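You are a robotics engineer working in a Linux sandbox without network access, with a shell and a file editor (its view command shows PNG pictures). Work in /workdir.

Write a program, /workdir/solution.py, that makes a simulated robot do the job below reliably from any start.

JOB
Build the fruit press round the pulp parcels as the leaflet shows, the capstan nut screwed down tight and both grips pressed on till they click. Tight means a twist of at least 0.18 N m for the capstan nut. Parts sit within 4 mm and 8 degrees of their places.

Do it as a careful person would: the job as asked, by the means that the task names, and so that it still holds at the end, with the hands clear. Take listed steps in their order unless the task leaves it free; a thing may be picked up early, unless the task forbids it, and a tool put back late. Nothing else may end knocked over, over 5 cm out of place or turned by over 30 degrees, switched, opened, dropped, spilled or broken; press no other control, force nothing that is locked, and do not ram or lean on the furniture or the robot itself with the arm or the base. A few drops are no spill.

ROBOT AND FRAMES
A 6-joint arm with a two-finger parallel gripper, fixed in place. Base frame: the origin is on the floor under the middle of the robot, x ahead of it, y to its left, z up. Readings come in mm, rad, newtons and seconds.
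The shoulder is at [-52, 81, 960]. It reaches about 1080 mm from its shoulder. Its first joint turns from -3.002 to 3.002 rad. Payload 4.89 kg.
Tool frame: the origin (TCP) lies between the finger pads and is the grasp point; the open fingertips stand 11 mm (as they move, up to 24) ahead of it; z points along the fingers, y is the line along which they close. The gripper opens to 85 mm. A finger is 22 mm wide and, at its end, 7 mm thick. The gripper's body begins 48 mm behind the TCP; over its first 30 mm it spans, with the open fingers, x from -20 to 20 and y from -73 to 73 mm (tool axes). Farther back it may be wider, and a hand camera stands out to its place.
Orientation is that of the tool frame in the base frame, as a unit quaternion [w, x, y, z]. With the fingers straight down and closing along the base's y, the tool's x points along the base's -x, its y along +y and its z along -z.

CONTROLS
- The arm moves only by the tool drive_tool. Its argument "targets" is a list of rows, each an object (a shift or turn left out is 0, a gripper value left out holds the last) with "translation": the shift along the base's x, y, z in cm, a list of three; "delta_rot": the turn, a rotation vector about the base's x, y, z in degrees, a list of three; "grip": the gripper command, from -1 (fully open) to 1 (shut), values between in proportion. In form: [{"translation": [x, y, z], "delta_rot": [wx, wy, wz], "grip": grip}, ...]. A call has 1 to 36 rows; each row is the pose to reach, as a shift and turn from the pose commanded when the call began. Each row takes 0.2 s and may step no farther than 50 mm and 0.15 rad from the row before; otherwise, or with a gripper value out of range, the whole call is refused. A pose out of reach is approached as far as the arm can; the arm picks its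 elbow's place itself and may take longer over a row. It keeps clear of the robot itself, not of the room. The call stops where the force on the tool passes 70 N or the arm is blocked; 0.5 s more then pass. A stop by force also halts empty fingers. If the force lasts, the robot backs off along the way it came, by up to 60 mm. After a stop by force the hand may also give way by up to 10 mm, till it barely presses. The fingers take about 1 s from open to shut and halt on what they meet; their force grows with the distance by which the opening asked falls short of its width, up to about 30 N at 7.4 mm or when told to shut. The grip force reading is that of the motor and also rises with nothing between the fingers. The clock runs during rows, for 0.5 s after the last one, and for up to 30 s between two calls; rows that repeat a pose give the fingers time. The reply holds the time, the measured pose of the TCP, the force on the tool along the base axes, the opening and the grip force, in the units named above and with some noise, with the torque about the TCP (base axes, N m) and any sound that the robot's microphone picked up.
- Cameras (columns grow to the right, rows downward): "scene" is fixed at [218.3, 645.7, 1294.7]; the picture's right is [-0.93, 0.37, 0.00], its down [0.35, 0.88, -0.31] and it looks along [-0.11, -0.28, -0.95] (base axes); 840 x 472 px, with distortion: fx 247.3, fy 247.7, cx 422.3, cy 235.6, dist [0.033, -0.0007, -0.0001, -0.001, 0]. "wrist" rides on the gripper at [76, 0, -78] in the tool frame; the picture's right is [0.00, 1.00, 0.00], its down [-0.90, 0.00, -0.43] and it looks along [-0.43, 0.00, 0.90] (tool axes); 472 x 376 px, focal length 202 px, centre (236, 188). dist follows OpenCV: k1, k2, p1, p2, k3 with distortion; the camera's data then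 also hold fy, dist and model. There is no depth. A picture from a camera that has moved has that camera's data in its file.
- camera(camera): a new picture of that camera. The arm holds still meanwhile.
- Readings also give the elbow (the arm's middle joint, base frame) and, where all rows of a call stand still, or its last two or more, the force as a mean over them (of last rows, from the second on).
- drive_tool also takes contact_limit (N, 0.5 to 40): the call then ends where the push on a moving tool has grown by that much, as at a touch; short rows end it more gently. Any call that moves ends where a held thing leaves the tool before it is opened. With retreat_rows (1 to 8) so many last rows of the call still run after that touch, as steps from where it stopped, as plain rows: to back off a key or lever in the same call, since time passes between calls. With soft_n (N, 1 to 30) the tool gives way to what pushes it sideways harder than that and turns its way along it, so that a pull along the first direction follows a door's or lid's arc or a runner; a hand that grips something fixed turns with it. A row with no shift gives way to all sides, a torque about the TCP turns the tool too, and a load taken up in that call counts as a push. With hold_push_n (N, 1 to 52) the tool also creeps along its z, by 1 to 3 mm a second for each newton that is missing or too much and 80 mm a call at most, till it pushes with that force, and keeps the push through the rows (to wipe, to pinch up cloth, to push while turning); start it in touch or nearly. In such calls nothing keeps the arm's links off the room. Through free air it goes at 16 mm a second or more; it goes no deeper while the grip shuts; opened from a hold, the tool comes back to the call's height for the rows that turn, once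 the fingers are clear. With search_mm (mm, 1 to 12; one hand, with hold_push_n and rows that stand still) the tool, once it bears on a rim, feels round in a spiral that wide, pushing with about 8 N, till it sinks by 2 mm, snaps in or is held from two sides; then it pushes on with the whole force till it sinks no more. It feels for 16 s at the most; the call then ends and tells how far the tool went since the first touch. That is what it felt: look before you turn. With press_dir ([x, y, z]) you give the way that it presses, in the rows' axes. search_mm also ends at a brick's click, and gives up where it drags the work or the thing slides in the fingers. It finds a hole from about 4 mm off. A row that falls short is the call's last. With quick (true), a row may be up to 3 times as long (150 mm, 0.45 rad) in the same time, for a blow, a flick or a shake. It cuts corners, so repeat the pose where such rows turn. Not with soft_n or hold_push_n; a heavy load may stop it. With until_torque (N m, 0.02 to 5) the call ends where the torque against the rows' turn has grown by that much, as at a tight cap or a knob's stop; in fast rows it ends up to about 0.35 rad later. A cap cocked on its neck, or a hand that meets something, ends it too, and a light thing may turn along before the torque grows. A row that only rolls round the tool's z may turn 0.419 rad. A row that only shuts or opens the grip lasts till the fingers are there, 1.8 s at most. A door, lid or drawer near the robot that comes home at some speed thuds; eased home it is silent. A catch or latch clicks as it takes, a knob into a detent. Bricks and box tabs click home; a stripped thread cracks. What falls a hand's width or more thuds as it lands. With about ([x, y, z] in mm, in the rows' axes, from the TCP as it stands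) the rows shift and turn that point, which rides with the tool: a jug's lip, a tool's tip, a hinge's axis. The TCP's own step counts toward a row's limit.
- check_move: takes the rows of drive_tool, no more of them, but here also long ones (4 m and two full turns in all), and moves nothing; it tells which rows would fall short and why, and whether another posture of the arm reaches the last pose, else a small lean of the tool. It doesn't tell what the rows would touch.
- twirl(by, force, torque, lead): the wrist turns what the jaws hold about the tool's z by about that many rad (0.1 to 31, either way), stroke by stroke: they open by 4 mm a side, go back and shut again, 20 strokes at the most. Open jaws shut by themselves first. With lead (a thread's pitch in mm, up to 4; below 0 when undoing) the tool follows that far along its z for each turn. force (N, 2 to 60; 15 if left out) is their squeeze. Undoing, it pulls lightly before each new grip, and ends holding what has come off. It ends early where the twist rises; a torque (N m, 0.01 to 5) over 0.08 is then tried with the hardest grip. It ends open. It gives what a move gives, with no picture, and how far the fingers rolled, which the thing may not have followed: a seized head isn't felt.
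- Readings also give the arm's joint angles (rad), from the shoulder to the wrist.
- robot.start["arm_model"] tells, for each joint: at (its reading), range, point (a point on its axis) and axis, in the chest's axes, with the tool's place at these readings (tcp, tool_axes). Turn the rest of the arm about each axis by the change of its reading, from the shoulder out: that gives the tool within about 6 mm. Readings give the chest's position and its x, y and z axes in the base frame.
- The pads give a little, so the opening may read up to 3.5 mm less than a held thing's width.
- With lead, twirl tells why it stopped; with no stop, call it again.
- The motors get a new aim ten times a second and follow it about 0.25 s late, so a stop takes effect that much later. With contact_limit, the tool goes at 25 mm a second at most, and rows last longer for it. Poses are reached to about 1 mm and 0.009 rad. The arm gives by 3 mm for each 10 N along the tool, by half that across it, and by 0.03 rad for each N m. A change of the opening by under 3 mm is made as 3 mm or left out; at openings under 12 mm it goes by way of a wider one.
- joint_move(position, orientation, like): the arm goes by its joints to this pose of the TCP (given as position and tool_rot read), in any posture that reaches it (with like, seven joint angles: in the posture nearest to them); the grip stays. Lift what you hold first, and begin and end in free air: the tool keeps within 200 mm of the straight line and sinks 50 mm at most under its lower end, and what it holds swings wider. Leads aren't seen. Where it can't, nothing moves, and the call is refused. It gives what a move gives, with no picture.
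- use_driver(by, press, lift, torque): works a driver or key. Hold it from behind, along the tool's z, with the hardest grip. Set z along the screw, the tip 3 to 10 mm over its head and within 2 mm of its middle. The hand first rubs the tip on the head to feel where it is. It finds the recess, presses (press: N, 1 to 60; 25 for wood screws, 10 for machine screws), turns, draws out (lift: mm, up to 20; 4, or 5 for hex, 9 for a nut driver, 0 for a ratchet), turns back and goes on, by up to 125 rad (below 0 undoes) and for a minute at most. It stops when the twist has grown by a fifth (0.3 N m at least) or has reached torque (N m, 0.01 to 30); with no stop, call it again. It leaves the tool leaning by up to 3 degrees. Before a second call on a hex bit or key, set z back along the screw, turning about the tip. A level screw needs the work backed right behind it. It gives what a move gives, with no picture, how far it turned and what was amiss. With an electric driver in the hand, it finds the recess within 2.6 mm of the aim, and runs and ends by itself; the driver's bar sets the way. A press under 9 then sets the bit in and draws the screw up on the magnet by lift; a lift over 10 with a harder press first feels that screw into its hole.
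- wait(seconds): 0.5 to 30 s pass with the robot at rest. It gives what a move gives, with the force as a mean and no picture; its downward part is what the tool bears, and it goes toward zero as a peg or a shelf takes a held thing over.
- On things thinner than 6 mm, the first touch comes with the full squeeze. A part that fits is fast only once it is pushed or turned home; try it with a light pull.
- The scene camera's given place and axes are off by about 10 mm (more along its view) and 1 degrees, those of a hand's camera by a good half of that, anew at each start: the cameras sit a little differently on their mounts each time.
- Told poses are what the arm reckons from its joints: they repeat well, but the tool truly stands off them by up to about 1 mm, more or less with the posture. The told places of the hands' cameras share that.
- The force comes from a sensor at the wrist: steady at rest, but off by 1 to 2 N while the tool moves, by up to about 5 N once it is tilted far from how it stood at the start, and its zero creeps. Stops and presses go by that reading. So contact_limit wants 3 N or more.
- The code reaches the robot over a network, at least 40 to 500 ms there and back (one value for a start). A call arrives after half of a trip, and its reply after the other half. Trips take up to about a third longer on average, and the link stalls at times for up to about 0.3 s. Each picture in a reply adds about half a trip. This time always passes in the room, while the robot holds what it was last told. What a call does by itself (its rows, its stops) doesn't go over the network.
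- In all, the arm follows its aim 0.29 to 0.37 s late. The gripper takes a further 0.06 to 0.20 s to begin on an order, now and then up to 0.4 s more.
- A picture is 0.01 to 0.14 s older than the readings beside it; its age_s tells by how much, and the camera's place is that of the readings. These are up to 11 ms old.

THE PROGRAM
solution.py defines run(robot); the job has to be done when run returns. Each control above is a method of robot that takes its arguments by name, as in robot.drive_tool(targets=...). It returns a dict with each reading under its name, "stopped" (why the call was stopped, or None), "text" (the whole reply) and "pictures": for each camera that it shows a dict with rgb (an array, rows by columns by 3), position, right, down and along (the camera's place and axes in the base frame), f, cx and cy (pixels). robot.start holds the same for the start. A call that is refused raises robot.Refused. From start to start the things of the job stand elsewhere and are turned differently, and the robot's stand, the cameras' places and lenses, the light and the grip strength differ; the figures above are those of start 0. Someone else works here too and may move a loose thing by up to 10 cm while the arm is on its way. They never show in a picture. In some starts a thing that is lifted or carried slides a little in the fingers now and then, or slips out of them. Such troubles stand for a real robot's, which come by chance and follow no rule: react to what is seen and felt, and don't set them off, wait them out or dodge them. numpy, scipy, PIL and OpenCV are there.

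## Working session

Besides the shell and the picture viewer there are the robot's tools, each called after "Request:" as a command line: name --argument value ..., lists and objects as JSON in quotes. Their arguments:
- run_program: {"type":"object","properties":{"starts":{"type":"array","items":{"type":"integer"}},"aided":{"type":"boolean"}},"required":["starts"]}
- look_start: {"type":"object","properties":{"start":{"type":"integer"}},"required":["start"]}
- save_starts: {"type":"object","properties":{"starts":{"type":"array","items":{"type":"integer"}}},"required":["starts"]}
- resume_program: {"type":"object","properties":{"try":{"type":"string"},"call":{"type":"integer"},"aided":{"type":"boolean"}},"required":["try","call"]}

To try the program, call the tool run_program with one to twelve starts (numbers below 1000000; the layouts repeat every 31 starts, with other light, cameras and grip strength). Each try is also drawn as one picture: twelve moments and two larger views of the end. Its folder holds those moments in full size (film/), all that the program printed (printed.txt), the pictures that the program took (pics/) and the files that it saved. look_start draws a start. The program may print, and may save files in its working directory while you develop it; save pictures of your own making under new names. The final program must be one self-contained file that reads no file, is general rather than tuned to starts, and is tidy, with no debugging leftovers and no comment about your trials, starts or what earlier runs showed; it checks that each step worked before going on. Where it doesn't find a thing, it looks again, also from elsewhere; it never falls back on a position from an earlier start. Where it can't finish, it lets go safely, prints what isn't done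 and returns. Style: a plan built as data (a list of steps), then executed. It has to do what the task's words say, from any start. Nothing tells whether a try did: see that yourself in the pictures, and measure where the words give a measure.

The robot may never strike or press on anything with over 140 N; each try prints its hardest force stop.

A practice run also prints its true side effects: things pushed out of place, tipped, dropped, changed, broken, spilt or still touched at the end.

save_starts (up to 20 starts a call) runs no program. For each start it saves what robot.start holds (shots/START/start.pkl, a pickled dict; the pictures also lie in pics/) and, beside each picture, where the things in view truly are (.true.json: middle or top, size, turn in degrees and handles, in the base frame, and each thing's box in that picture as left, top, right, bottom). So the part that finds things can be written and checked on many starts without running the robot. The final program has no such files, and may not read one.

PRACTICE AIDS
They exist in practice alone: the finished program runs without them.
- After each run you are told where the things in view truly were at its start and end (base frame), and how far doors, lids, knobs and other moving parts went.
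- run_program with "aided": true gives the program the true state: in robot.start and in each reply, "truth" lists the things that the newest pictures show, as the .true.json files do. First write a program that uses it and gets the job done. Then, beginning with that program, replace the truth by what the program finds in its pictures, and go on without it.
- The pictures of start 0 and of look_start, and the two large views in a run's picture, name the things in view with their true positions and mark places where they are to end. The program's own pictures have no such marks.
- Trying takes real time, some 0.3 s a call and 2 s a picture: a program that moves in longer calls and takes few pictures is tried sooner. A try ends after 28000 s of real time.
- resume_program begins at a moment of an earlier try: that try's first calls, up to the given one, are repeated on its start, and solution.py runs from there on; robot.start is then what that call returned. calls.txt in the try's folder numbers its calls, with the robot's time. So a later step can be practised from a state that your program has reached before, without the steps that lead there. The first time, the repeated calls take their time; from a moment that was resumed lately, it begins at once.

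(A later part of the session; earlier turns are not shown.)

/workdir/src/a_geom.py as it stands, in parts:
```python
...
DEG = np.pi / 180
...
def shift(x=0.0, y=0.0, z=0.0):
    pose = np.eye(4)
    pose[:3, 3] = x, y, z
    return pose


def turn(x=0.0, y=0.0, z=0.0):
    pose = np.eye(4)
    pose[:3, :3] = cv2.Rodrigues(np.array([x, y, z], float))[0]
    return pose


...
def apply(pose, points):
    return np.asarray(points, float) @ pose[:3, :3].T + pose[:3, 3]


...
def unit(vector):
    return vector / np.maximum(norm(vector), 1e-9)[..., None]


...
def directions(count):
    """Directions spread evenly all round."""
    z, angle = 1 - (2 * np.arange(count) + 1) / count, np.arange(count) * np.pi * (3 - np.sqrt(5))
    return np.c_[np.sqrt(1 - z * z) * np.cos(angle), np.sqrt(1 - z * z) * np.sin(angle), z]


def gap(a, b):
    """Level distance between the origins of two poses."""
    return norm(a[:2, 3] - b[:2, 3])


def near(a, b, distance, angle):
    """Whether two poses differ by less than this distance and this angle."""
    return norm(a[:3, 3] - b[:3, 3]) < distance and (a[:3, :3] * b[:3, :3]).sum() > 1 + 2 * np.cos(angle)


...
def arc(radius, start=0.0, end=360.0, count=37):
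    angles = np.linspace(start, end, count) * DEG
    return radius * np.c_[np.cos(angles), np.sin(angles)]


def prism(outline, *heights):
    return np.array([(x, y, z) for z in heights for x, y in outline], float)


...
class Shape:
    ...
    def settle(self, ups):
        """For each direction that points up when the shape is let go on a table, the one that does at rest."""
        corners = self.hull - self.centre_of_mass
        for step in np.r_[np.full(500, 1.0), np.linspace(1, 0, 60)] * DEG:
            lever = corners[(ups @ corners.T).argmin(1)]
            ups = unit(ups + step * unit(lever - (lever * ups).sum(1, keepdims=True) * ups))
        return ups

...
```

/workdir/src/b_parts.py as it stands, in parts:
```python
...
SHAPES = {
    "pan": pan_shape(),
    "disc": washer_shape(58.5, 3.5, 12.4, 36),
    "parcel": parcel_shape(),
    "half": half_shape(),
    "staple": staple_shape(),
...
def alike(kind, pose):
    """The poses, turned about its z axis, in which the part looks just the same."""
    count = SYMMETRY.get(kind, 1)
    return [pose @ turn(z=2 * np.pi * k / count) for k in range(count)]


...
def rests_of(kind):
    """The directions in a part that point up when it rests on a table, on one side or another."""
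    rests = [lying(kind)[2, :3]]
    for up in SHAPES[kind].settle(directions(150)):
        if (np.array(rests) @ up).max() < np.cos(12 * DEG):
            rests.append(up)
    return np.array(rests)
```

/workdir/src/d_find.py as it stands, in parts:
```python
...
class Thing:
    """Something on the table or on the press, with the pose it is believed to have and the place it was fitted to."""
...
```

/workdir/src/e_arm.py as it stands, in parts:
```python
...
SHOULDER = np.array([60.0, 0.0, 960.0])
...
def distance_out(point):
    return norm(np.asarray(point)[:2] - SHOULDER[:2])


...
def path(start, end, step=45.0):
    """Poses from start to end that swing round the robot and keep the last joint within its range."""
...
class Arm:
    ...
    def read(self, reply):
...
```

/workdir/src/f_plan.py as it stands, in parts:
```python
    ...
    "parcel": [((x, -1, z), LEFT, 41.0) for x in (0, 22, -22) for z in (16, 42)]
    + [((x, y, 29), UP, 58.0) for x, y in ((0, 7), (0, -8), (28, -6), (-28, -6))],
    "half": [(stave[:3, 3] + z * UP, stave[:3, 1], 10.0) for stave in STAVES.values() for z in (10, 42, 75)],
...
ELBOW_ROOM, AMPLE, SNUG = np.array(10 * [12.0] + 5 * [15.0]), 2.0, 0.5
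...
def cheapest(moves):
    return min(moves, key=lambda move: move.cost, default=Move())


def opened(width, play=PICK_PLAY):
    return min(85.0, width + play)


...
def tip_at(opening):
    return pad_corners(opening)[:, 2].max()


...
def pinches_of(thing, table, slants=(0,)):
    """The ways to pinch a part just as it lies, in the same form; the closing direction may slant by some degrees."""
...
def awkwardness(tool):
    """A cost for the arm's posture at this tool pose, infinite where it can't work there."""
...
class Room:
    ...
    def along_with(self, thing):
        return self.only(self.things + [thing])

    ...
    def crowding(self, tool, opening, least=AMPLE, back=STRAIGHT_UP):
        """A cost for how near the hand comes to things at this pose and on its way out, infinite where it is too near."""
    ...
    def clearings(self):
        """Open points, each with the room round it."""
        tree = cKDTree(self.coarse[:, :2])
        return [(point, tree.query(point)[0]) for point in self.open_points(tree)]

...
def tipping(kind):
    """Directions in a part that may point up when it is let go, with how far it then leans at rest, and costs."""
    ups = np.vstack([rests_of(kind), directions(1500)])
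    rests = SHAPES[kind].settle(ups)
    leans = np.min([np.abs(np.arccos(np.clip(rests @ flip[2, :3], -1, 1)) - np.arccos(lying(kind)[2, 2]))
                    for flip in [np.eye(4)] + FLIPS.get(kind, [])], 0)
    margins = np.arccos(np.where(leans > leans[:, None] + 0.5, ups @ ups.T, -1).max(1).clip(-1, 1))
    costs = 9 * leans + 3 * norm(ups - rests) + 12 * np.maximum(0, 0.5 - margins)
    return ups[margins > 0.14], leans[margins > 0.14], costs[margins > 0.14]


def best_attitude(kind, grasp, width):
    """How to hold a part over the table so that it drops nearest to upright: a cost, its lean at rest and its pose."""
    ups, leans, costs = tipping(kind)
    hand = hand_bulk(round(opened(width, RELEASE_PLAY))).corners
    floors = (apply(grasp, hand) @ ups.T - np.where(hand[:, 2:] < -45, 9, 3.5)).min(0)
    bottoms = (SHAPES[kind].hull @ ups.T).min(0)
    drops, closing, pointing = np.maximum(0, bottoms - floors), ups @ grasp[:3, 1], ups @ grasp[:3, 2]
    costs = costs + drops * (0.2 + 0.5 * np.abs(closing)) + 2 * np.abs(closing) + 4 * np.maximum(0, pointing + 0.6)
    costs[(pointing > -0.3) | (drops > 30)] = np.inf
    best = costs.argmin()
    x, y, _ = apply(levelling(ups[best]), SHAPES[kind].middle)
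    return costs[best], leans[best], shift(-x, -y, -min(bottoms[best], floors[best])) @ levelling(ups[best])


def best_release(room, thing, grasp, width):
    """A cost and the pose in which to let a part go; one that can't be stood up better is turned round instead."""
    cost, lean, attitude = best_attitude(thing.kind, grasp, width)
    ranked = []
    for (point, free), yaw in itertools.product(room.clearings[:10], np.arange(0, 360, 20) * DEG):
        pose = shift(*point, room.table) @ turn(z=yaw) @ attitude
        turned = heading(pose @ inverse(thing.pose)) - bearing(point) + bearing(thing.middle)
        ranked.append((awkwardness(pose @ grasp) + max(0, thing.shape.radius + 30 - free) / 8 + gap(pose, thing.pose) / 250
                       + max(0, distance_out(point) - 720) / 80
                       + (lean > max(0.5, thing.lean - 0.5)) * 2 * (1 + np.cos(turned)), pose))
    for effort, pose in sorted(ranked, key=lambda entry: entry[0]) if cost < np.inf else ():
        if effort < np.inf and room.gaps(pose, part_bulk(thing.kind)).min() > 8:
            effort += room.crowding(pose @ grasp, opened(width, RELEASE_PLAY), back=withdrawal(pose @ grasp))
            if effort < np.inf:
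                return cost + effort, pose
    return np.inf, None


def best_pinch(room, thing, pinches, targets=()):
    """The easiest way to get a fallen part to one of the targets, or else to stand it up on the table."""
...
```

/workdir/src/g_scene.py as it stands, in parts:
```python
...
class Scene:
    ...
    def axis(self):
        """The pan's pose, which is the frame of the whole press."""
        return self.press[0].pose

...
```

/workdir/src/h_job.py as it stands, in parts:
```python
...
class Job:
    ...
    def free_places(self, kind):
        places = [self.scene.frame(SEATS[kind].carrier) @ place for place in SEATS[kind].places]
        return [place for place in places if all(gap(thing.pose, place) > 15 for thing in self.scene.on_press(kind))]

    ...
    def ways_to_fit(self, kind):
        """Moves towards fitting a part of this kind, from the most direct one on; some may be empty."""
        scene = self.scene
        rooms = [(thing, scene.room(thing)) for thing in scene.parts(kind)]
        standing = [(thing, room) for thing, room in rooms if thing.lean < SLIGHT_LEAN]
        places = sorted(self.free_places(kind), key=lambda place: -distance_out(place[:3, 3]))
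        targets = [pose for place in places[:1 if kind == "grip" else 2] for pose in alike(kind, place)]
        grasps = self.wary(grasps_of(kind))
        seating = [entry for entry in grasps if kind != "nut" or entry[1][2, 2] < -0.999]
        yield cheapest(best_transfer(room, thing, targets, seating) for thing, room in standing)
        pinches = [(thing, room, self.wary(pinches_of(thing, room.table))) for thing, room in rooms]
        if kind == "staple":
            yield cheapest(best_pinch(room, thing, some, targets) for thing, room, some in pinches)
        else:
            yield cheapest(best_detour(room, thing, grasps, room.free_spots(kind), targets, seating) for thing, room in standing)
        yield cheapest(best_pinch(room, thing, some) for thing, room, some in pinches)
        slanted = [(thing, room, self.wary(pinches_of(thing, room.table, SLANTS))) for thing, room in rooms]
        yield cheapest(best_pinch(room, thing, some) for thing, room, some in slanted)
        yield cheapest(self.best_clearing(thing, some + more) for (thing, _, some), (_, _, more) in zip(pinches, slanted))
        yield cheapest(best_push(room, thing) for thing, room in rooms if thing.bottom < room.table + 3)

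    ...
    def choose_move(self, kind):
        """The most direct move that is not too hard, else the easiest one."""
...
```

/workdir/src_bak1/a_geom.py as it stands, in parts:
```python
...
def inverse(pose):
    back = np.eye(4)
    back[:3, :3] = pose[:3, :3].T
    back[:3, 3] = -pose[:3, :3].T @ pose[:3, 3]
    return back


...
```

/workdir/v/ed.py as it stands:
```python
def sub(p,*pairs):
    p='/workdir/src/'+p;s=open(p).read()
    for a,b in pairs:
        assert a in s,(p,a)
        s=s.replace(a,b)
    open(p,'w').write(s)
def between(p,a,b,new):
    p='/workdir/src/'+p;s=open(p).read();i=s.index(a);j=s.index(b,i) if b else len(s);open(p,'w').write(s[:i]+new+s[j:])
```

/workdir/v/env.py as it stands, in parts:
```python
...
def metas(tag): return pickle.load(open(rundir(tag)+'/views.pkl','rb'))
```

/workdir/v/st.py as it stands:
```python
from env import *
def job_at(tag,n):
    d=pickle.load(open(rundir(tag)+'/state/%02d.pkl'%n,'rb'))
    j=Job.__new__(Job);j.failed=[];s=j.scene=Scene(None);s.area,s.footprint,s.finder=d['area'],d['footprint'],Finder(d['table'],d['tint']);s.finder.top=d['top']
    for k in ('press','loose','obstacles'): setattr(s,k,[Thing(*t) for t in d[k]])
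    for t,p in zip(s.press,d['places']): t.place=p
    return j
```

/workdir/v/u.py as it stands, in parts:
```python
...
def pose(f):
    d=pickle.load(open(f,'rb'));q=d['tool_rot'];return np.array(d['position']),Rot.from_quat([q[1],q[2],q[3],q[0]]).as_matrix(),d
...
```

```bash
cd /workdir; cd v && cat > t18.py <<'EOF'
from env import *
for tag in ('030_start9','030_start22','030_start16','030_start3'):
    M=metas(tag);last=None
    for n,m in sorted(M.items()):
        if m['held']=='parcel' and m['opening']>52:
            g=inverse(m['hold']);P=m['tool']@m['hold'];up=P[2,:3]
            if abs(up[2])>.5: print(tag,n,'pad',apply(g,(0,0,14)).round(),'pointing',g[:3,2].round(2),'up',up.round(2),'settle',SHAPES['parcel'].settle(up[None])[0].round(1))
EOF
python3 t18.py; cd ..; v/tr 030_start22 0 70
```

```text
030_start9 142 pad [-27.  -3.  29.] pointing [ 0.37  0.93 -0.02] up [-0.35 -0.23  0.91] settle [ 0. -0.  1.]
030_start9 164 pad [ 2. -5. 29.] pointing [ 0.62  0.78 -0.01] up [-0.44 -0.24  0.86] settle [ 0. -0.  1.]
030_start9 185 pad [-2. -6. 29.] pointing [-0.51  0.86  0.04] up [ 0.54 -0.06  0.84] settle [ 0. -0.  1.]
030_start9 223 pad [23.  1. 29.] pointing [-0.39  0.92  0.  ] up [ 0.42 -0.17  0.89] settle [-0. -0.  1.]
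030_start9 244 pad [-1. -5. 29.] pointing [0.55 0.84 0.01] up [-0.44 -0.24  0.87] settle [-0. -0.  1.]
030_start9 266 pad [19. -1. 29.] pointing [-0.92  0.38  0.  ] up [ 0.41 -0.07  0.91] settle [-0. -0.  1.]
030_start9 287 pad [24.  4. 29.] pointing [-0.36  0.93 -0.  ] up [ 0.42 -0.17  0.89] settle [ 0. -0.  1.]
030_start9 308 pad [-23.   0.  29.] pointing [ 0.82  0.58 -0.  ] up [-0.38 -0.09  0.92] settle [ 0. -0.  1.]
030_start9 329 pad [-22.  -0.  29.] pointing [ 0.84  0.54 -0.01] up [-0.38 -0.08  0.92] settle [-0. -0.  1.]
030_start9 352 pad [-1. -5. 29.] pointing [-0.42  0.91 -0.01] up [ 0.48 -0.24  0.85] settle [-0. -0.  1.]
030_start9 373 pad [21.  2. 29.] pointing [-0.64  0.77  0.02] up [ 0.41 -0.06 -0.91] settle [ 0. -0. -1.]
030_start9 396 pad [26. -3. 29.] pointing [-0.74  0.68  0.  ] up [ 0.41 -0.07  0.91] settle [-0. -0.  1.]
030_start9 417 pad [20.  1. 29.] pointing [-0.74  0.67 -0.01] up [ 0.41 -0.07  0.91] settle [ 0. -0.  1.]
030_start9 438 pad [27. -3. 30.] pointing [-0.29  0.96  0.01] up [ 0.32 -0.29  0.9 ] settle [-0. -0.  1.]
030_start9 459 pad [ 1. -4. 29.] pointing [ 0.24  0.97 -0.02] up [-0.42 -0.4   0.81] settle [-0. -0.  1.]
030_start9 495 pad [-27.  -3.  29.] pointing [ 0.42  0.91 -0.01] up [-0.35 -0.23  0.91] settle [ 0. -0.  1.]
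030_start9 517 pad [ 2. -5. 29.] pointing [ 0.62  0.79 -0.01] up [-0.44 -0.24  0.86] settle [-0. -0.  1.]
030_start9 539 pad [19. -3. 29.] pointing [-0.92  0.39  0.03] up [ 0.41 -0.06  0.91] settle [-0. -0.  1.]
030_start9 560 pad [-2. -6. 29.] pointing [-0.56  0.83  0.03] up [ 0.55 -0.07  0.84] settle [ 0. -0.  1.]
030_start9 581 pad [-1. -8. 29.] pointing [0.71 0.71 0.  ] up [-0.44 -0.24  0.86] settle [-0. -0.  1.]
030_start9 603 pad [19. -2. 29.] pointing [-0.93  0.37  0.01] up [ 0.41 -0.07  0.91] settle [ 0. -0.  1.]
030_start9 626 pad [-21.   1.  29.] pointing [ 0.73  0.68 -0.  ] up [-0.38 -0.09  0.92] settle [ 0. -0.  1.]
030_start9 647 pad [-19.  -2.  29.] pointing [ 0.94  0.34 -0.  ] up [-0.38 -0.09  0.92] settle [-0. -0.  1.]
030_start9 668 pad [-28.   5.  29.] pointing [-0.04  1.    0.01] up [-0.35 -0.39  0.85] settle [ 0. -0.  1.]
030_start9 689 pad [-26.  -3.  29.] pointing [ 0.5   0.86 -0.02] up [-0.35 -0.23  0.91] settle [-0. -0.  1.]
030_start9 710 pad [ 2.  9. 29.] pointing [0.47 0.88 0.01] up [-0.55 -0.1  -0.83] settle [ 0. -0. -1.]
030_start9 731 pad [-28.  -2.  29.] pointing [-0.03  1.   -0.02] up [-0.24 -0.43  0.87] settle [ 0. -0.  1.]
030_start9 754 pad [ 1. -5. 29.] pointing [0.27 0.96 0.03] up [-0.47 -0.28 -0.83] settle [-0. -0. -1.]
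030_start9 775 pad [28. -2. 29.] pointing [ 0.22  0.98 -0.01] up [ 0.28 -0.47  0.84] settle [ 0. -0.  1.]
030_start9 796 pad [-28.  -2.  29.] pointing [-0.01  1.   -0.  ] up [-0.24 -0.43  0.87] settle [-0. -0.  1.]
030_start9 818 pad [ 1. -4. 29.] pointing [ 0.13  0.99 -0.  ] up [-0.42 -0.4   0.81] settle [-0. -0.  1.]
030_start9 840 pad [29.  4. 29.] pointing [0.   1.   0.02] up [ 0.39 -0.29 -0.87] settle [-0. -0. -1.]
030_start9 861 pad [ 3. -6. 29.] pointing [ 0.89  0.46 -0.02] up [-0.42 -0.16  0.89] settle [-0. -0.  1.]
030_start9 884 pad [-4.  3. 29.] pointing [-0.17  0.99  0.01] up [ 0.56 -0.29 -0.78] settle [-0. -0. -1.]
030_start9 905 pad [ 1. 10. 29.] pointing [ 0.41  0.91 -0.03] up [-0.53 -0.23  0.82] settle [-0. -0.  1.]
030_start9 926 pad [28. -2. 29.] pointing [ 0.15  0.99 -0.01] up [ 0.36 -0.38  0.85] settle [-0. -0.  1.]
030_start22 162 pad [ 2. -1. 29.] pointing [ 0.42 -0.91  0.01] up [-0.57  0.1   0.82] settle [-0. -0.  1.]
030_start22 189 pad [-19.  -2.  29.] pointing [0.89 0.45 0.  ] up [-0.38 -0.09  0.92] settle [-0. -0.  1.]
030_start22 210 pad [-2. -5. 29.] pointing [-0.59  0.81  0.01] up [ 0.49 -0.13  0.86] settle [ 0. -0.  1.]
030_start22 231 pad [-22.   2.  29.] pointing [0.67 0.74 0.  ] up [-0.38 -0.09  0.92] settle [-0. -0.  1.]
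030_start22 270 pad [21.  2. 29.] pointing [-0.73  0.68  0.01] up [ 0.41 -0.07  0.91] settle [-0. -0.  1.]
030_start22 291 pad [20.  1. 29.] pointing [-0.75  0.66  0.  ] up [ 0.41 -0.08  0.91] settle [-0. -0.  1.]
030_start22 312 pad [ 0. -8. 29.] pointing [-0.68  0.73  0.01] up [ 0.49 -0.12  0.86] settle [ 0. -0.  1.]
030_start22 333 pad [ 2. -5. 29.] pointing [0.59 0.81 0.02] up [-0.44 -0.24  0.86] settle [ 0. -0.  1.]
030_start22 355 pad [ 2. -6. 29.] pointing [0.66 0.75 0.01] up [-0.45 -0.24  0.86] settle [-0. -0.  1.]
030_start22 376 pad [ 1. -4. 29.] pointing [0.19 0.98 0.  ] up [-0.43 -0.41  0.81] settle [ 0. -0.  1.]
030_start22 399 pad [23.  3. 29.] pointing [-0.46  0.89  0.  ] up [ 0.42 -0.17  0.89] settle [ 0. -0.  1.]
030_start22 421 pad [23.  0. 29.] pointing [-0.77  0.64  0.  ] up [ 0.41 -0.07  0.91] settle [ 0. -0.  1.]
030_start22 442 pad [18. -2. 29.] pointing [-0.91  0.41  0.01] up [ 0.42 -0.07  0.91] settle [-0. -0.  1.]
030_start22 463 pad [-27.  -2.  29.] pointing [0.33 0.94 0.01] up [-0.27 -0.35  0.9 ] settle [-0. -0.  1.]
[49] move disc lean 0 cost 3.9 tilt 46 cam low w 25 -> press tilt 46 lean 0 at [621 192 759] r 593
[57] DROP disc row 12/18 bottom 199 from axis 96
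[67] fallen disc score 1.09 lean 38 bottom 0.0 at [707 139 789] up [-0.4 0.5 0.8]
[67] move disc lean 38 cost 10.9 tilt 3 cam high w 25 -> [636 125 739] tilt 39 lean 0 at [707 139 789] r 662
[80] move disc lean 0 cost 4.9 tilt 46 cam low w 25 -> press tilt 46 lean 0 at [636 125 757] r 590
[99] move parcel lean 0 cost 4.8 tilt 28 cam low w 41 -> press tilt 28 lean 0 at [761 292 768] r 760
[107] DROP parcel row 8/21 bottom 105 from axis 125
[117] fallen parcel score 1.04 lean 89 bottom 0.0 at [761 210 761] up [-0 1 0]
[117] move parcel lean 0 cost 7.1 tilt 28 cam low w 41 -> press tilt 28 lean 0 at [967 410 769] r 995
[125] DROP parcel row 6/23 bottom 24 from axis 244
[135] fallen parcel score 1.07 lean 0 bottom 0.0 at [924 280 768] up [0 0 1]
[135] move parcel lean 0 cost 5.5 tilt 28 cam low w 41 -> press tilt 28 lean 0 at [924 280 768] r 908
[153] move parcel lean 89 cost 19.9 tilt 21 cam high w 58 -> [650 233 768] tilt 72 lean 36 at [761 210 761] r 732
[174] fallen parcel score 0.92 lean 90 bottom 0.0 at [671 102 761] up [-0.3 -1 0 ]
[180] fallen parcel score 0.91 lean 89 bottom 0.0 at [671 103 762] up [-0.2 -1 0 ]
[180] move parcel lean 89 cost 15.1 tilt 48 cam low w 58 -> [626 72 756] tilt 68 lean 23 at [671 103 762] r 620
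[201] fallen parcel score 0.95 lean 88 bottom 0.0 at [585 92 761] up [-0.2 -1 0 ]
[201] move parcel lean 88 cost 16.4 tilt 48 cam high w 58 -> [645 132 761] tilt 67 lean 30 at [585 92 761] r 533
[222] fallen parcel score 0.97 lean 87 bottom 0.0 at [653 176 762] up [-0.2 -1 0 ]
[222] move parcel lean 87 cost 16.9 tilt 29 cam high w 58 -> [626 131 756] tilt 71 lean 23 at [653 176 762] r 618
[244] fallen parcel score 1.04 lean 90 bottom 0.0 at [602 170 761] up [-0.3 -1 0 ]
[244] move parcel lean 90 cost 14.8 tilt 51 cam high w 58 -> [626 72 756] tilt 68 lean 23 at [602 170 761] r 568
[252] DROP parcel row 4/17 bottom 26 from axis 259
[261] fallen parcel score 0.97 lean 90 bottom 0.0 at [599 153 760] up [ 0 -1 0]
[261] move parcel lean 90 cost 16.0 tilt 47 cam high w 58 -> [641 131 758] tilt 69 lean 25 at [599 153 760] r 560
[282] fallen parcel score 0.96 lean 88 bottom 0.0 at [676 171 762] up [ 0.2 -1 0 ]
[282] move parcel lean 88 cost 16.2 tilt 36 cam low w 58 -> [641 131 758] tilt 69 lean 25 at [676 171 762] r 639
[303] fallen parcel score 0.94 lean 89 bottom 0.0 at [675 153 761] up [ 0.2 -1 0 ]
[303] move parcel lean 89 cost 16.2 tilt 25 cam low w 58 -> [645 228 761] tilt 66 lean 30 at [675 153 761] r 633
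[324] fallen parcel score 0.98 lean 90 bottom 0.0 at [661 272 761] up [-0.2 -1 0 ]
[324] move parcel lean 90 cost 18.2 tilt 24 cam low w 58 -> [671 264 757] tilt 63 lean 30 at [661 272 761] r 660
[345] fallen parcel score 0.95 lean 88 bottom 0.0 at [661 315 761] up [-0.2 -1 0 ]
[345] move parcel lean 88 cost 17.0 tilt 28 cam high w 58 back [21 2 40] -> [671 264 757] tilt 62 lean 30 at [661 315 761] r 679
[367] fallen parcel score 1.02 lean 89 bottom 0.0 at [676 312 761] up [-0.2 -1 0 ]
[367] move parcel lean 89 cost 16.2 tilt 3 cam high w 58 -> [667 270 756] tilt 61 lean 36 at [676 312 761] r 691
[381] !!!!! Setback the parcel could not be brought to the press
[390] fallen parcel score 1.00 lean 88 bottom 0.0 at [703 300 762] up [ 0.3 -1 0 ]
[390] move parcel lean 88 cost 17.1 tilt 12 cam high w 58 -> [643 131 757] tilt 70 lean 27 at [703 300 762] r 709
[411] fallen parcel score 0.97 lean 89 bottom 0.0 at [663 177 761] up [ 0.2 -1 0 ]
[411] move parcel lean 89 cost 16.8 tilt 36 cam low w 58 -> [641 131 758] tilt 69 lean 25 at [663 177 761] r 629
[433] fallen parcel score 0.96 lean 89 bottom 0.0 at [677 164 761] up [ 0.3 -1 0 ]
[433] move parcel lean 89 cost 15.7 tilt 51 cam high w 58 -> [719 242 758] tilt 66 lean 25 at [677 164 761] r 638
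[454] fallen parcel score 1.01 lean 88 bottom 0.0 at [771 241 762] up [-0.3 -1 0 ]
[454] move parcel lean 88 cost 16.5 tilt 5 cam low w 58 -> [645 182 750] tilt 65 lean 26 at [771 241 762] r 751
[475] fallen parcel score 0.98 lean 0 bottom 0.0 at [647 174 768] up [0 0 1]
[475] move parcel lean 0 cost 5.6 tilt 14 cam high w 41 -> press tilt 14 lean 0 at [647 174 768] r 612
[494] move half lean 0 cost 2.9 tilt 38 cam low w 10 -> press tilt 38 lean 0 at [628 433 783] r 714
[502] DROP half row 4/27 bottom 25 from axis 340
[512] fallen half score 1.12 lean 0 bottom 0.0 at [663 377 782] up [-0 0 1]
[512] move half lean 0 cost 3.8 tilt 38 cam low w 10 -> press tilt 38 lean 0 at [663 377 782] r 711
[520] DROP half row 6/24 bottom 26 from axis 211
[530] fallen half score 1.08 lean 0 bottom 0.0 at [735 278 782] up [-0 0 1]
[530] move half lean 0 cost 4.0 tilt 38 cam low w 10 -> press tilt 38 lean 0 at [735 278 782] r 730
[538] DROP half row 13/20 bottom 230 from axis 59
[548] fallen half score 1.19 lean 90 bottom 0.0 at [695 292 774] up [ 0.1 -1 0 ]
[554] fallen half score 1.26 lean 90 bottom 0.0 at [695 291 774] up [ 0.1 -1 0 ]
[554] move half lean 0 cost 5.5 tilt 38 cam low w 10 -> press tilt 38 lean 0 at [802 507 783] r 899
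[572] move half lean 90 cost 14.1 tilt 39 cam high w 10 back [ 17 -23 35] -> [702 295 744] tilt 48 lean 8 at [695 291 774] r 699
[593] fallen half score 1.08 lean 0 bottom 0.0 at [684 294 782] up [-0 0 1]
[593] move half lean 0 cost 2.8 tilt 38 cam low w 10 -> press tilt 38 lean 0 at [684 294 782] r 690
[611] move staple lean 0 cost 1.9 tilt 14 cam low w 35 -> press tilt 14 lean 0 at [ 641 -435 769] r 726
[628] move staple lean 0 cost 2.0 tilt 14 cam low w 35 -> press tilt 14 lean 0 at [ 631 -397 769] r 695
[636] DROP staple row 7/27 bottom 45 from axis 348
[646] fallen staple score 1.14 lean 94 bottom 0.0 at [ 759 -312 745] up [ 0 -1 -0.1]
[646] move block lean 0 cost 18.7 tilt 0 cam low w 24 -> [688 446 739] tilt 0 lean 0 at [ 762 -364 753] r 790
[655] DROP block row 42/42 bottom 25 from axis 425
[665] fallen block score 1.33 lean 0 bottom 0.0 at [694 452 751] up [-0 0 1]
[665] move staple lean 94 cost 26.3 tilt 5 cam high w 35 -> [663 155 743] tilt 2 lean 90 at [ 759 -312 745] r 765
[687] fallen staple score 1.14 lean 92 bottom 0.0 at [642 166 745] up [-0 1 -0]
[687] move staple lean 92 cost 24.3 tilt 2 cam low w 35 -> [620 180 744] tilt 2 lean 90 at [642 166 745] r 605
```

```bash
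cd /workdir && v/tr 030_start22 660 30; echo; v/tr 030_start9 930 50; ls runs/030_start22/state runs/030_start9/state
```

```text
[665] fallen block score 1.33 lean 0 bottom 0.0 at [694 452 751] up [-0 0 1]
[665] move staple lean 94 cost 26.3 tilt 5 cam high w 35 -> [663 155 743] tilt 2 lean 90 at [ 759 -312 745] r 765
[687] fallen staple score 1.14 lean 92 bottom 0.0 at [642 166 745] up [-0 1 -0]
[687] move staple lean 92 cost 24.3 tilt 2 cam low w 35 -> [620 180 744] tilt 2 lean 90 at [642 166 745] r 605
[695] DROP staple row 8/28 bottom 23 from axis 230
[705] fallen staple score 1.18 lean 90 bottom 0.0 at [650 174 744] up [-0 -1 -0]
[705] move staple lean 90 cost 24.5 tilt 4 cam low w 35 -> [639 194 743] tilt 3 lean 90 at [650 174 744] r 616
[725] fallen staple score 1.15 lean 92 bottom 0.0 at [662 207 744] up [ 0 -1 -0]
[725] move staple lean 92 cost 25.2 tilt 1 cam high w 35 -> [663 180 744] tilt 1 lean 90 at [662 207 744] r 637
[745] fallen staple score 1.18 lean 95 bottom 0.0 at [642 167 745] up [ 0 -1 -0.1]
[745] move staple lean 95 cost 25.3 tilt 0 cam high w 35 -> [639 194 745] tilt 5 lean 90 at [642 167 745] r 605
[765] fallen staple score 1.18 lean 93 bottom 0.0 at [662 206 744] up [ 0 -1 -0.1]
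[765] move staple lean 93 cost 26.2 tilt 30 cam high w 35 -> [663 180 744] tilt 33 lean 90 at [662 206 744] r 636
[785] fallen staple score 1.13 lean 96 bottom 0.0 at [640 166 746] up [ 0 1 -0.1]
[785] move staple lean 96 cost 24.3 tilt 0 cam high w 35 -> [639 194 745] tilt 5 lean 90 at [640 166 746] r 603
[805] fallen staple score 1.14 lean 93 bottom 0.0 at [661 206 745] up [-0 -1 -0.1]
[805] move staple lean 93 cost 26.0 tilt 31 cam high w 35 -> [663 180 744] tilt 28 lean 90 at [661 206 745] r 635
[818] !!!!! Setback the staple could not be brought to the press
[827] fallen staple score 1.21 lean 90 bottom 0.0 at [643 166 744] up [-0 -1 -0]
[827] move staple lean 90 cost 26.1 tilt 29 cam low w 35 -> [644 187 743] tilt 29 lean 90 at [643 166 744] r 606
[847] fallen staple score 1.11 lean 91 bottom 0.0 at [659 204 744] up [-0 1 -0]
[847] move staple lean 91 cost 25.4 tilt 4 cam low w 35 -> [658 186 743] tilt 3 lean 90 at [659 204 744] r 633
[867] fallen staple score 1.17 lean 92 bottom 0.0 at [641 167 745] up [ 0.1 1 -0 ]
[867] move staple lean 92 cost 25.7 tilt 24 cam high w 35 -> [652 183 743] tilt 22 lean 90 at [641 167 745] r 605
[888] fallen staple score 1.17 lean 95 bottom 0.0 at [659 205 746] up [-0 1 -0.1]
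[888] move staple lean 95 cost 25.8 tilt 21 cam high w 35 -> [641 192 744] tilt 25 lean 90 at [659 205 746] r 634
[908] fallen staple score 1.20 lean 92 bottom 0.0 at [641 165 745] up [-0 -1 -0]
[908] move staple lean 92 cost 25.7 tilt 31 cam low w 35 -> [652 183 743] tilt 33 lean 90 at [641 165 745] r 604
[928] fallen staple score 1.15 lean 91 bottom 0.0 at [660 206 744] up [ 0 -1 -0]
[928] move staple lean 91 cost 26.4 tilt 52 cam high w 35 -> [633 191 744] tilt 54 lean 90 at [660 206 744] r 634

[938] fallen parcel score 1.06 lean 0 bottom 0.0 at [735 224 769] up [ 0 -0 1]
[938] move parcel lean 0 cost 5.6 tilt 14 cam high w 41 -> press tilt 14 lean 0 at [735 224 769] r 711
[956] move half lean 0 cost 2.5 tilt 38 cam low w 10 -> press tilt 38 lean 0 at [728 386 784] r 771
[964] DROP half row 2/26 bottom 25 from axis 314
[974] fallen half score 1.24 lean 90 bottom 0.0 at [731 300 774] up [ 0.1 -1 -0 ]
[974] move half lean 0 cost 2.9 tilt 38 cam low w 10 -> press tilt 38 lean 0 at [636 546 783] r 794
[992] move half lean 90 cost 13.3 tilt 35 cam high w 10 back [ 13 -22 37] -> [687 326 749] tilt 53 lean 10 at [731 300 774] r 735
[1001] DROP half row 4/25 bottom 25 from axis 325
[1011] fallen half score 1.22 lean 90 bottom 0.0 at [743 288 774] up [-0.1 -1 -0 ]
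[1011] move half lean 90 cost 13.4 tilt 32 cam low w 10 back [-10 -21 38] -> [697 323 745] tilt 60 lean 7 at [743 288 774] r 741
[1032] fallen half score 1.25 lean 90 bottom 0.0 at [720 364 774] up [-0.1 -1 -0 ]
[1032] move half lean 90 cost 15.9 tilt 30 cam high w 10 -> [687 326 749] tilt 55 lean 10 at [720 364 774] r 753
[1040] DROP half row 10/18 bottom 24 from axis 315
[1050] fallen half score 1.25 lean 90 bottom 0.0 at [728 352 774] up [-0.1 -1 -0 ]
[1050] move half lean 90 cost 16.0 tilt 26 cam high w 10 back [19 -2 41] -> [661 338 754] tilt 60 lean 19 at [728 352 774] r 755
[1072] fallen half score 1.05 lean 0 bottom 0.0 at [654 335 782] up [-0 -0 1]
[1072] move half lean 0 cost 3.1 tilt 38 cam low w 10 -> press tilt 38 lean 0 at [654 335 782] r 682
[1090] move staple lean 0 cost 2.1 tilt 14 cam low w 35 -> press tilt 14 lean 0 at [ 571 -306 769] r 595
[1098] DROP staple row 15/21 bottom 186 from axis 106
[1108] fallen staple score 0.51 lean 76 bottom 17.2 at [764 120 775] up [ 0.9 -0.4 0.2]
[1114] fallen staple score 0.00 lean 0 bottom 0.0 at [ 0 0 765] up [0 0 1]
[1136] fallen staple score 1.14 lean 93 bottom 0.0 at [ 654 -145 745] up [ 0 -1 -0]
[1136] move staple lean 0 cost 3.1 tilt 14 cam high w 35 -> press tilt 14 lean 0 at [ 546 -338 769] r 592
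[1153] move staple lean 93 cost 29.9 tilt 31 cam high w 35 -> [736 277 744] tilt 28 lean 90 at [ 654 -145 745] r 612
[1161] DROP staple row 15/44 bottom 185 from axis 109
[1171] fallen staple score 0.74 lean 65 bottom 6.2 at [702 -19 768] up [-0.9 -0 0.4]
[1177] fallen staple score 0.99 lean 89 bottom 0.0 at [737 11 744] up [0 1 0]
[1177] !!!!! Trouble there is no way to take hold of the staple
runs/030_start22/state:
01.pkl
02.pkl
03.pkl
04.pkl
05.pkl
06.pkl
07.pkl

runs/030_start9/state:
01.pkl
02.pkl
03.pkl
04.pkl
05.pkl
06.pkl
07.pkl
```

```bash
cd /workdir/v && cat >> st.py <<'EOF'
def job_view(tag,n,state):
    j=job_at(tag,state);M=metas(tag);m=M[min(k for k in M if k>=n)];s=j.scene
    places={t.kind+str(i):t.place for i,t in enumerate(s.press)}
    for k in ('press','loose','obstacles'): setattr(s,k,[Thing(*t) for t in m['things'][k]])
    for i,t in enumerate(s.press): t.place=places.get(t.kind+str(i),inverse(s.axis)@t.pose)
    return j
EOF
cat > t19.py <<'EOF'
from st import *
j=job_view('030_start22',688,7);s=j.scene
t=[t for t in s.loose if t.kind=='staple'][0];print(t.pose.round(2),s.axis.round(2))
room=s.room(t);targets=[p for pl in j.free_places('staple') for p in alike('staple',pl)];print([p[:3,3].round() for p in targets])
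crowded=room.along_with(t)
for cost,g,w in pinches_of(t,room.table):
    T=t.pose@g
    print('c %.1f w %.0f pointing'%(cost,w),g[:3,2].round(2),'camx',g[:3,0].round(1),'pad',apply(g,(0,0,tip_at(w))).round(),'awk %.1f'%awkwardness(T),'crowd %.1f'%crowded.crowding(T,opened(w),1.5),['%.1f/%.1f'%(awkwardness(p@g),room.crowding(p@g,opened(w,8),SNUG)) for p in targets])
EOF
python3 t19.py
```

```text
[[ -0.49  -0.05  -0.87 663.34]
 [ -0.87  -0.01   0.5  153.67]
 [ -0.04   1.    -0.04 745.66]
 [  0.     0.     0.     1.  ]] [[ -1.     0.1    0.   828.95]
 [ -0.1   -1.     0.    47.09]
 [  0.     0.     1.   738.94]
 [  0.     0.     0.     1.  ]]
[array([912.,  55., 846.]), array([912.,  55., 846.])]
c 2.6 w 35 pointing [ 0.   -0.89 -0.46] camx [ 0.   0.5 -0.9] pad [ 0.  4. 34.] awk 0.6 crowd 1.1 ['0.2/inf', 'inf/inf']
c 2.7 w 35 pointing [ 0.   -0.74 -0.67] camx [ 0.   0.7 -0.7] pad [ 0.  6. 35.] awk 0.8 crowd 1.1 ['0.0/inf', 'inf/inf']
c 2.7 w 35 pointing [ 0.   -0.54 -0.84] camx [ 0.   0.8 -0.5] pad [ 0.  8. 34.] awk 0.9 crowd inf ['0.0/inf', 'inf/2.5']
c 2.6 w 35 pointing [-0.   -0.84  0.54] camx [ 0.  -0.5 -0.8] pad [-0.  5. 50.] awk 1.7 crowd inf ['inf/inf', 'inf/inf']
c 2.9 w 35 pointing [-0.   -0.95  0.3 ] camx [ 0.  -0.3 -1. ] pad [-0.  2. 44.] awk 1.0 crowd 1.0 ['inf/inf', 'inf/inf']
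c 2.8 w 35 pointing [-0.   -0.95  0.3 ] camx [ 0.  -0.3 -1. ] pad [-0.  2. 46.] awk 1.0 crowd 1.0 ['inf/inf', 'inf/inf']
c 2.4 w 35 pointing [-0.   -1.    0.05] camx [ 0. -0. -1.] pad [-0. -1. 42.] awk 0.4 crowd 1.0 ['inf/inf', 'inf/inf']
c 2.4 w 35 pointing [-0.   -1.    0.05] camx [ 0. -0. -1.] pad [-0. -1. 42.] awk 0.4 crowd 1.0 ['inf/inf', 'inf/inf']
c 2.9 w 35 pointing [ 0.   -0.98 -0.21] camx [ 0.   0.2 -1. ] pad [ 0.  1. 40.] awk 0.5 crowd 1.0 ['1.2/inf', 'inf/inf']
c 2.8 w 35 pointing [ 0.   -0.98 -0.21] camx [ 0.   0.2 -1. ] pad [ 0.  1. 38.] awk 0.5 crowd 1.0 ['1.2/inf', 'inf/inf']
c 2.7 w 35 pointing [-0.   -0.73 -0.68] camx [ 0.  -0.7  0.7] pad [-0.  6. 35.] awk 0.6 crowd 1.1 ['inf/inf', 'inf/2.3']
c 2.6 w 35 pointing [-0.   -0.88 -0.47] camx [ 0.  -0.5  0.9] pad [-0.  4. 34.] awk 0.4 crowd 1.1 ['inf/inf', 'inf/inf']
c 2.9 w 35 pointing [-0.   -0.97 -0.23] camx [ 0.  -0.2  1. ] pad [-0.  1. 40.] awk 0.2 crowd 1.0 ['inf/inf', 'inf/inf']
c 2.8 w 35 pointing [-0.   -0.97 -0.23] camx [ 0.  -0.2  1. ] pad [-0.  1. 38.] awk 0.2 crowd 1.0 ['inf/inf', 'inf/inf']
c 2.4 w 35 pointing [-0.   -1.    0.03] camx [0. 0. 1.] pad [-0. -1. 42.] awk 0.1 crowd 1.0 ['inf/inf', 'inf/inf']
c 2.4 w 35 pointing [-0.   -1.    0.03] camx [0. 0. 1.] pad [-0. -1. 42.] awk 0.1 crowd 1.0 ['inf/inf', 'inf/inf']
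c 2.9 w 35 pointing [ 0.   -0.96  0.29] camx [0.  0.3 1. ] pad [ 0.  2. 44.] awk 0.7 crowd 1.0 ['inf/inf', 'inf/inf']
c 2.8 w 35 pointing [ 0.   -0.96  0.29] camx [0.  0.3 1. ] pad [ 0.  2. 46.] awk 0.7 crowd 1.0 ['inf/inf', 'inf/inf']
c 2.6 w 35 pointing [ 0.   -0.85  0.53] camx [0.  0.5 0.8] pad [ 0.  4. 50.] awk 1.4 crowd 1.1 ['inf/inf', 'inf/inf']
c 2.7 w 35 pointing [ 0.   -0.68  0.73] camx [0.  0.7 0.7] pad [ 0.  7. 48.] awk 2.0 crowd inf ['inf/inf', 'inf/inf']
c 2.7 w 35 pointing [ 0.   -0.47  0.88] camx [0.  0.9 0.5] pad [ 0.  8. 49.] awk 2.4 crowd inf ['inf/inf', 'inf/inf']
```

```bash
cd /workdir && for d in runs/02[3-9]_* runs/030*; do python3 - $d <<'EOF'
import sys,re,os
d=sys.argv[1]
if os.path.exists(d+'/log.txt'):
    L=open(d+'/log.txt').read().split('\n');step='';pan=None;t0=None
    for i,l in enumerate(L):
        if '=====' in l: step=' '.join(l.split('=====')[1].split()[1:4])
        m=re.search(r'\] pan \[ *([-\d.]+) +([-\d.]+)',l)
        if m: pan=float(m[1]),float(m[2])
        if 'left the tool' in l and 'drive_tool' in l:
            m=re.search(r'z \[([-\d.]+), ([-\d.]+), ([-\d.]+)\]',l)
            prev=[p for p in L[max(0,i-6):i] if re.search(r'held|lowered|press|18.0',p)][-1:]
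            print(d[5:],l[:12],step,'|',re.search(r'\{.*?\}',l)[0],'z %s r %.0f'%(m[3],((float(m[1])-pan[0])**2+(float(m[2])-pan[1])**2)**.5) if m and pan else l.split(' z ')[1][:7],re.search(r'row \d+',l)[0] if 'row ' in l else '','| after',prev[0][:36] if prev else '')
EOF
done
```

```text
023_start5 [265 510s]   second pressing board | {} 804.9 F row 5 | after [259 497s] ===== 9 second pressing b
023_start7 [81 155s]    second pulp parcel | {} 1024.3  row 17 | after [80 151s] held parcel True [-1.   0.
024_start10 [131 273s]   second basket half | {} z 1067.0 r 235 row 14 | after [130 269s] held half True [ 0.4  0.1
024_start12 [107 233s]   first basket half | {} z 861.9 r 460 row 5 | after 
024_start12 [277 581s]   capstan nut screwed | {} z 1006.4 r 173 row 18 | after [276 576s] held nut True [ 0.1 -0.  
024_start13 [266 506s]   first pressing board | {} z 919.7 r 296 row 4 | after [265 505s] held board True [-0.5 -0.
024_start13 [279 523s]   first pressing board | {} z 948.7 r 261 row 5 | after [278 521s] held board True [ 0.3 -0.
024_start13 [324 604s]   second pressing board | {} z 1009.4 r 197 row 13 | after [323 600s] held board True [-0.8 -0.
024_start14 [99 215s]    second pulp parcel | {} z 901.5 r 238 row 10 | after [98 211s] held parcel True [-0.2 -0.
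024_start15 [246 450s]   first pressing block | {} z 1003.7 r 164 row 10 | after [245 448s] held block True [0.2 0.  
024_start21 [254 492s]   pressure plate real | {} z 795.8 r 207 row 5 | after [248 482s] ===== 12 pressure plate r
024_start3 [222 411s]   second pressing board | {} z 1068.4 r 214 row 13 | after [221 408s] held board True [-0.6  0.
028_start10 [95 204s]    second pulp parcel | {} z 899.6 r 109 row 11 | after [94 200s] held parcel True [-0.1  0.
028_start14 [45 102s]    drain disc over | {} z 877.6 r 163 row 6 | after [44 99s] held disc True [-0.1  0.3  
028_start14 [192 456s]   second pulp parcel | {} z 862.6 r 338 row 5 | after [191 454s] held parcel True [ 0.2 -0
028_start14 [573 1240s]  second pressing board | {'contact_limit': 18.0} z 788.3 r 196 row 5 | after 
028_start14 [776 1636s]  second pressing board | {'contact_limit': 18.0} z 787.2 r 202 row 5 | after 
028_start14 [1693 3376s] second pressing board | {'contact_limit': 18.0} z 788.7 r 196 row 5 | after 
029_start21 [148 306s]   second basket half | {} z 866.7 r 214 row 11 | after [147 303s] held half True [-0.5 -0.1
029_start3 [53 104s]    drain disc over | {} z 967.3 r 96 row 13 | after [52 100s] held disc True [ 2.5  0.1 
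029_start5 [102 220s]   second pulp parcel | {} z 879.6 r 180 row 8 | after [101 217s] held parcel True [-0.8  0
029_start5 [137 292s]   first basket half | {} z 865.5 r 273 row 6 | after [136 289s] held half True [-0.1 -0.4
029_start5 [295 609s]   pressure plate real | {} z 798.7 r 307 row 6 | after [294 606s] held plate True [-0.2 -0.
030_start16 [81 152s]    first pulp parcel | {} z 906.0 r 135 row 7 | after [80 150s] held parcel True [-0.  -1.
```

```bash
cd /workdir/v && python3 - <<'EOF'
from ed import *
sub('f_plan.py',
("""for x, y in ((0, 7), (0, -8), (28, -6), (-28, -6))],""","""for x, y in ((0, 13), (0, 0), (0, -14), (28, -6), (-28, -6))],"""),
("""    ups = np.vstack([rests_of(kind), directions(1500)])
""","""    circle = prism(arc(1, 0, 357, 120), 0)
    ups = np.vstack([rests_of(kind), directions(1500), circle[:, [0, 2, 1]], circle[:, [2, 0, 1]]])
"""),
("""    bottoms = (SHAPES[kind].hull @ ups.T).min(0)
""","""    hull = SHAPES[kind].hull - SHAPES[kind].centre_of_mass
    heights = SHAPES[kind].hull @ ups.T
    bottoms = heights.min(0)
"""),
("""    costs[(pointing > -0.3) | (drops > 30)] = np.inf
""","""    # A part that rests on the lower finger rolls off it, unless its weight is in line with the finger and its foot.
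    finger = apply(grasp, np.outer(np.sign(closing), (0, -width / 2, 0))) - SHAPES[kind].centre_of_mass
    feet = np.ma.array(hull @ unit(np.cross(finger, ups)).T, mask=heights > bottoms + 0.5)
    costs += 0.7 * closing ** 2 * np.clip(np.maximum(feet.min(0), -feet.max(0)).data, 0, 15)
    costs[(pointing > -0.3) | (drops > 30)] = np.inf
"""))
between('f_plan.py','def best_release','    for effort, pose in sorted(ranked','''def best_release(room, thing, grasp, width):
    """A cost and the pose in which to let a part go; one that stays on its side has its top turned to the robot."""
    cost, lean, attitude = best_attitude(thing.kind, grasp, width)
    ranked = []
    for (point, free), yaw in itertools.product(room.clearings[:10], np.arange(0, 360, 20) * DEG):
        pose = shift(*point, room.table) @ turn(z=yaw) @ attitude
        facing = 1 + pose[:2, 2] @ unit(point - SHOULDER[:2]) + 2 * near(pose, thing.pose, 90, 50 * DEG)
        ranked.append((awkwardness(pose @ grasp) + max(0, thing.shape.radius + 30 - free) / 8 + gap(pose, thing.pose) / 250
                       + max(0, distance_out(point) - 720) / 80 + 2 * (lean > 0.5) * facing, pose))
''')
sub('h_job.py',("""        targets = [pose for place in places[:1 if kind == "grip" else 2] for pose in alike(kind, place)]
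        grasps""","""        # The far staple or grip goes first, as its place leaves the hand fewer ways to come.
        targets = [pose for place in places[:1 if kind in ("staple", "grip") else 2] for pose in alike(kind, place)]
        grasps"""),
("""            yield cheapest(best_pinch(room, thing, some, targets) for thing, room, some in pinches)
""","""            targets = [pose for place in places for pose in alike(kind, place)]
            yield cheapest(best_pinch(room, thing, some, targets) for thing, room, some in pinches)
"""))
EOF
cat > t20.py <<'EOF'
from st import *
for tag,n,st in (('030_start9',134,3),('030_start9',156,3),('030_start22',156,3)):
    j=job_view(tag,n,st);s=j.scene
    t=[t for t in s.loose if t.kind=='parcel'][0];room=s.room(t);out=[]
    for c,g,w in pinches_of(t,room.table):
        a,lean,P=best_attitude('parcel',g,w)
        if lean<.5 and a<np.inf: out.append((round(a+c,1),'a %.1f'%a,apply(g,(0,0,tip_at(w))).round(),g[:3,2].round(2),P[2,:3].round(2),'drop %.0f'%apply(P,t.shape.hull)[:,2].min(),'elev %.0f'%np.degrees(np.arcsin(-(P@g)[2,2])),'cam %.1f'%(P@g)[2,0]))
    for o in sorted(out,key=lambda o:o[0])[:6]: print(*o)
    m=j.choose_move('parcel');print('chosen',m.cost,apply(m.grasp,(0,0,tip_at(m.width))).round(),m.grasp[:3,2].round(2),m.target[2,:3].round(2),(m.target@m.grasp)[:3,2].round(2))
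EOF
python3 t20.py
```

```text
5.4 a 5.3 [16.  2. 29.] [ 0.99  0.14 -0.  ] [-0.46  0.05 -0.89] drop -0 elev 27 cam -0.1
6.1 a 5.8 [ 9.  1. 29.] [ 0.99  0.14 -0.  ] [-0.45  0.1   0.89] drop -0 elev 26 cam -0.2
6.9 a 6.8 [15.  6. 29.] [ 0.92  0.39 -0.  ] [-0.46  0.05 -0.89] drop 2 elev 24 cam -0.2
7.4 a 5.5 [ 6.  9. 29.] [ 0.92  0.39 -0.  ] [-0.46  0.05 -0.89] drop -0 elev 24 cam -0.2
7.4 a 7.1 [ 8.  3. 29.] [0.93 0.38 0.  ] [-0.52  0.15  0.84] drop 0 elev 25 cam 0.3
7.5 a 6.9 [14.  3. 29.] [0.93 0.38 0.  ] [-0.52  0.15  0.84] drop 0 elev 25 cam 0.3
chosen 16.232201473800306 [ 1. -5. 29.] [ 0.13  0.99 -0.  ] [-0.08 -0.5   0.86] [ 0.79  0.33 -0.51]
5.9 a 5.8 [-16.   3.  29.] [-0.98  0.2   0.  ] [ 0.45  0.03 -0.89] drop 0 elev 26 cam -0.1
6.4 a 6.0 [-9.  2. 29.] [-0.98  0.2   0.  ] [0.43 0.08 0.9 ] drop -0 elev 24 cam -0.2
6.9 a 4.9 [-7.  7. 29.] [-0.98  0.2   0.  ] [0.45 0.   0.89] drop -0 elev 26 cam -0.1
6.9 a 6.8 [-14.   7.  29.] [-0.89  0.45  0.  ] [ 0.53  0.08 -0.85] drop -0 elev 26 cam -0.3
7.4 a 4.8 [-13.   6.  29.] [-0.98  0.2   0.  ] [0.45 0.   0.89] drop -0 elev 26 cam -0.1
7.6 a 7.5 [13. 10. 29.] [0.8  0.59 0.  ] [-0.57  0.1  -0.81] drop -0 elev 24 cam -0.4
chosen 16.030531195222707 [-1. -5. 29.] [-0.06  1.   -0.  ] [ 0.   -0.54 -0.84] [ 0.76  0.37 -0.54]
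5.2 a 4.8 [ 8. -4. 29.] [ 0.92 -0.39 -0.  ] [-0.45  0.    0.89] drop -0 elev 25 cam -0.2
5.4 a 5.3 [15. -6. 29.] [ 0.92 -0.39 -0.  ] [-0.51  0.04  0.86] drop -0 elev 29 cam -0.2
6.3 a 6.2 [ 13. -10.  29.] [ 0.79 -0.62 -0.  ] [-0.51  0.04  0.86] drop -0 elev 25 cam -0.3
6.6 a 6.3 [ 7. -6. 29.] [ 0.79 -0.62 -0.  ] [-0.54  0.    0.84] drop -0 elev 25 cam -0.3
6.7 a 6.6 [ 10. -12.  29.] [ 0.64 -0.77  0.  ] [-0.54  0.02 -0.84] drop 0 elev 21 cam 0.4
7.1 a 7.0 [-10. -12.  29.] [-0.62 -0.79  0.  ] [ 0.63  0.06 -0.77] drop -0 elev 26 cam 0.5
chosen 20.069919221669743 [-15. -11.  29.] [ 0.79 -0.62 -0.  ] [-0.45  0.1   0.89] [ 0.71  0.57 -0.42]
```

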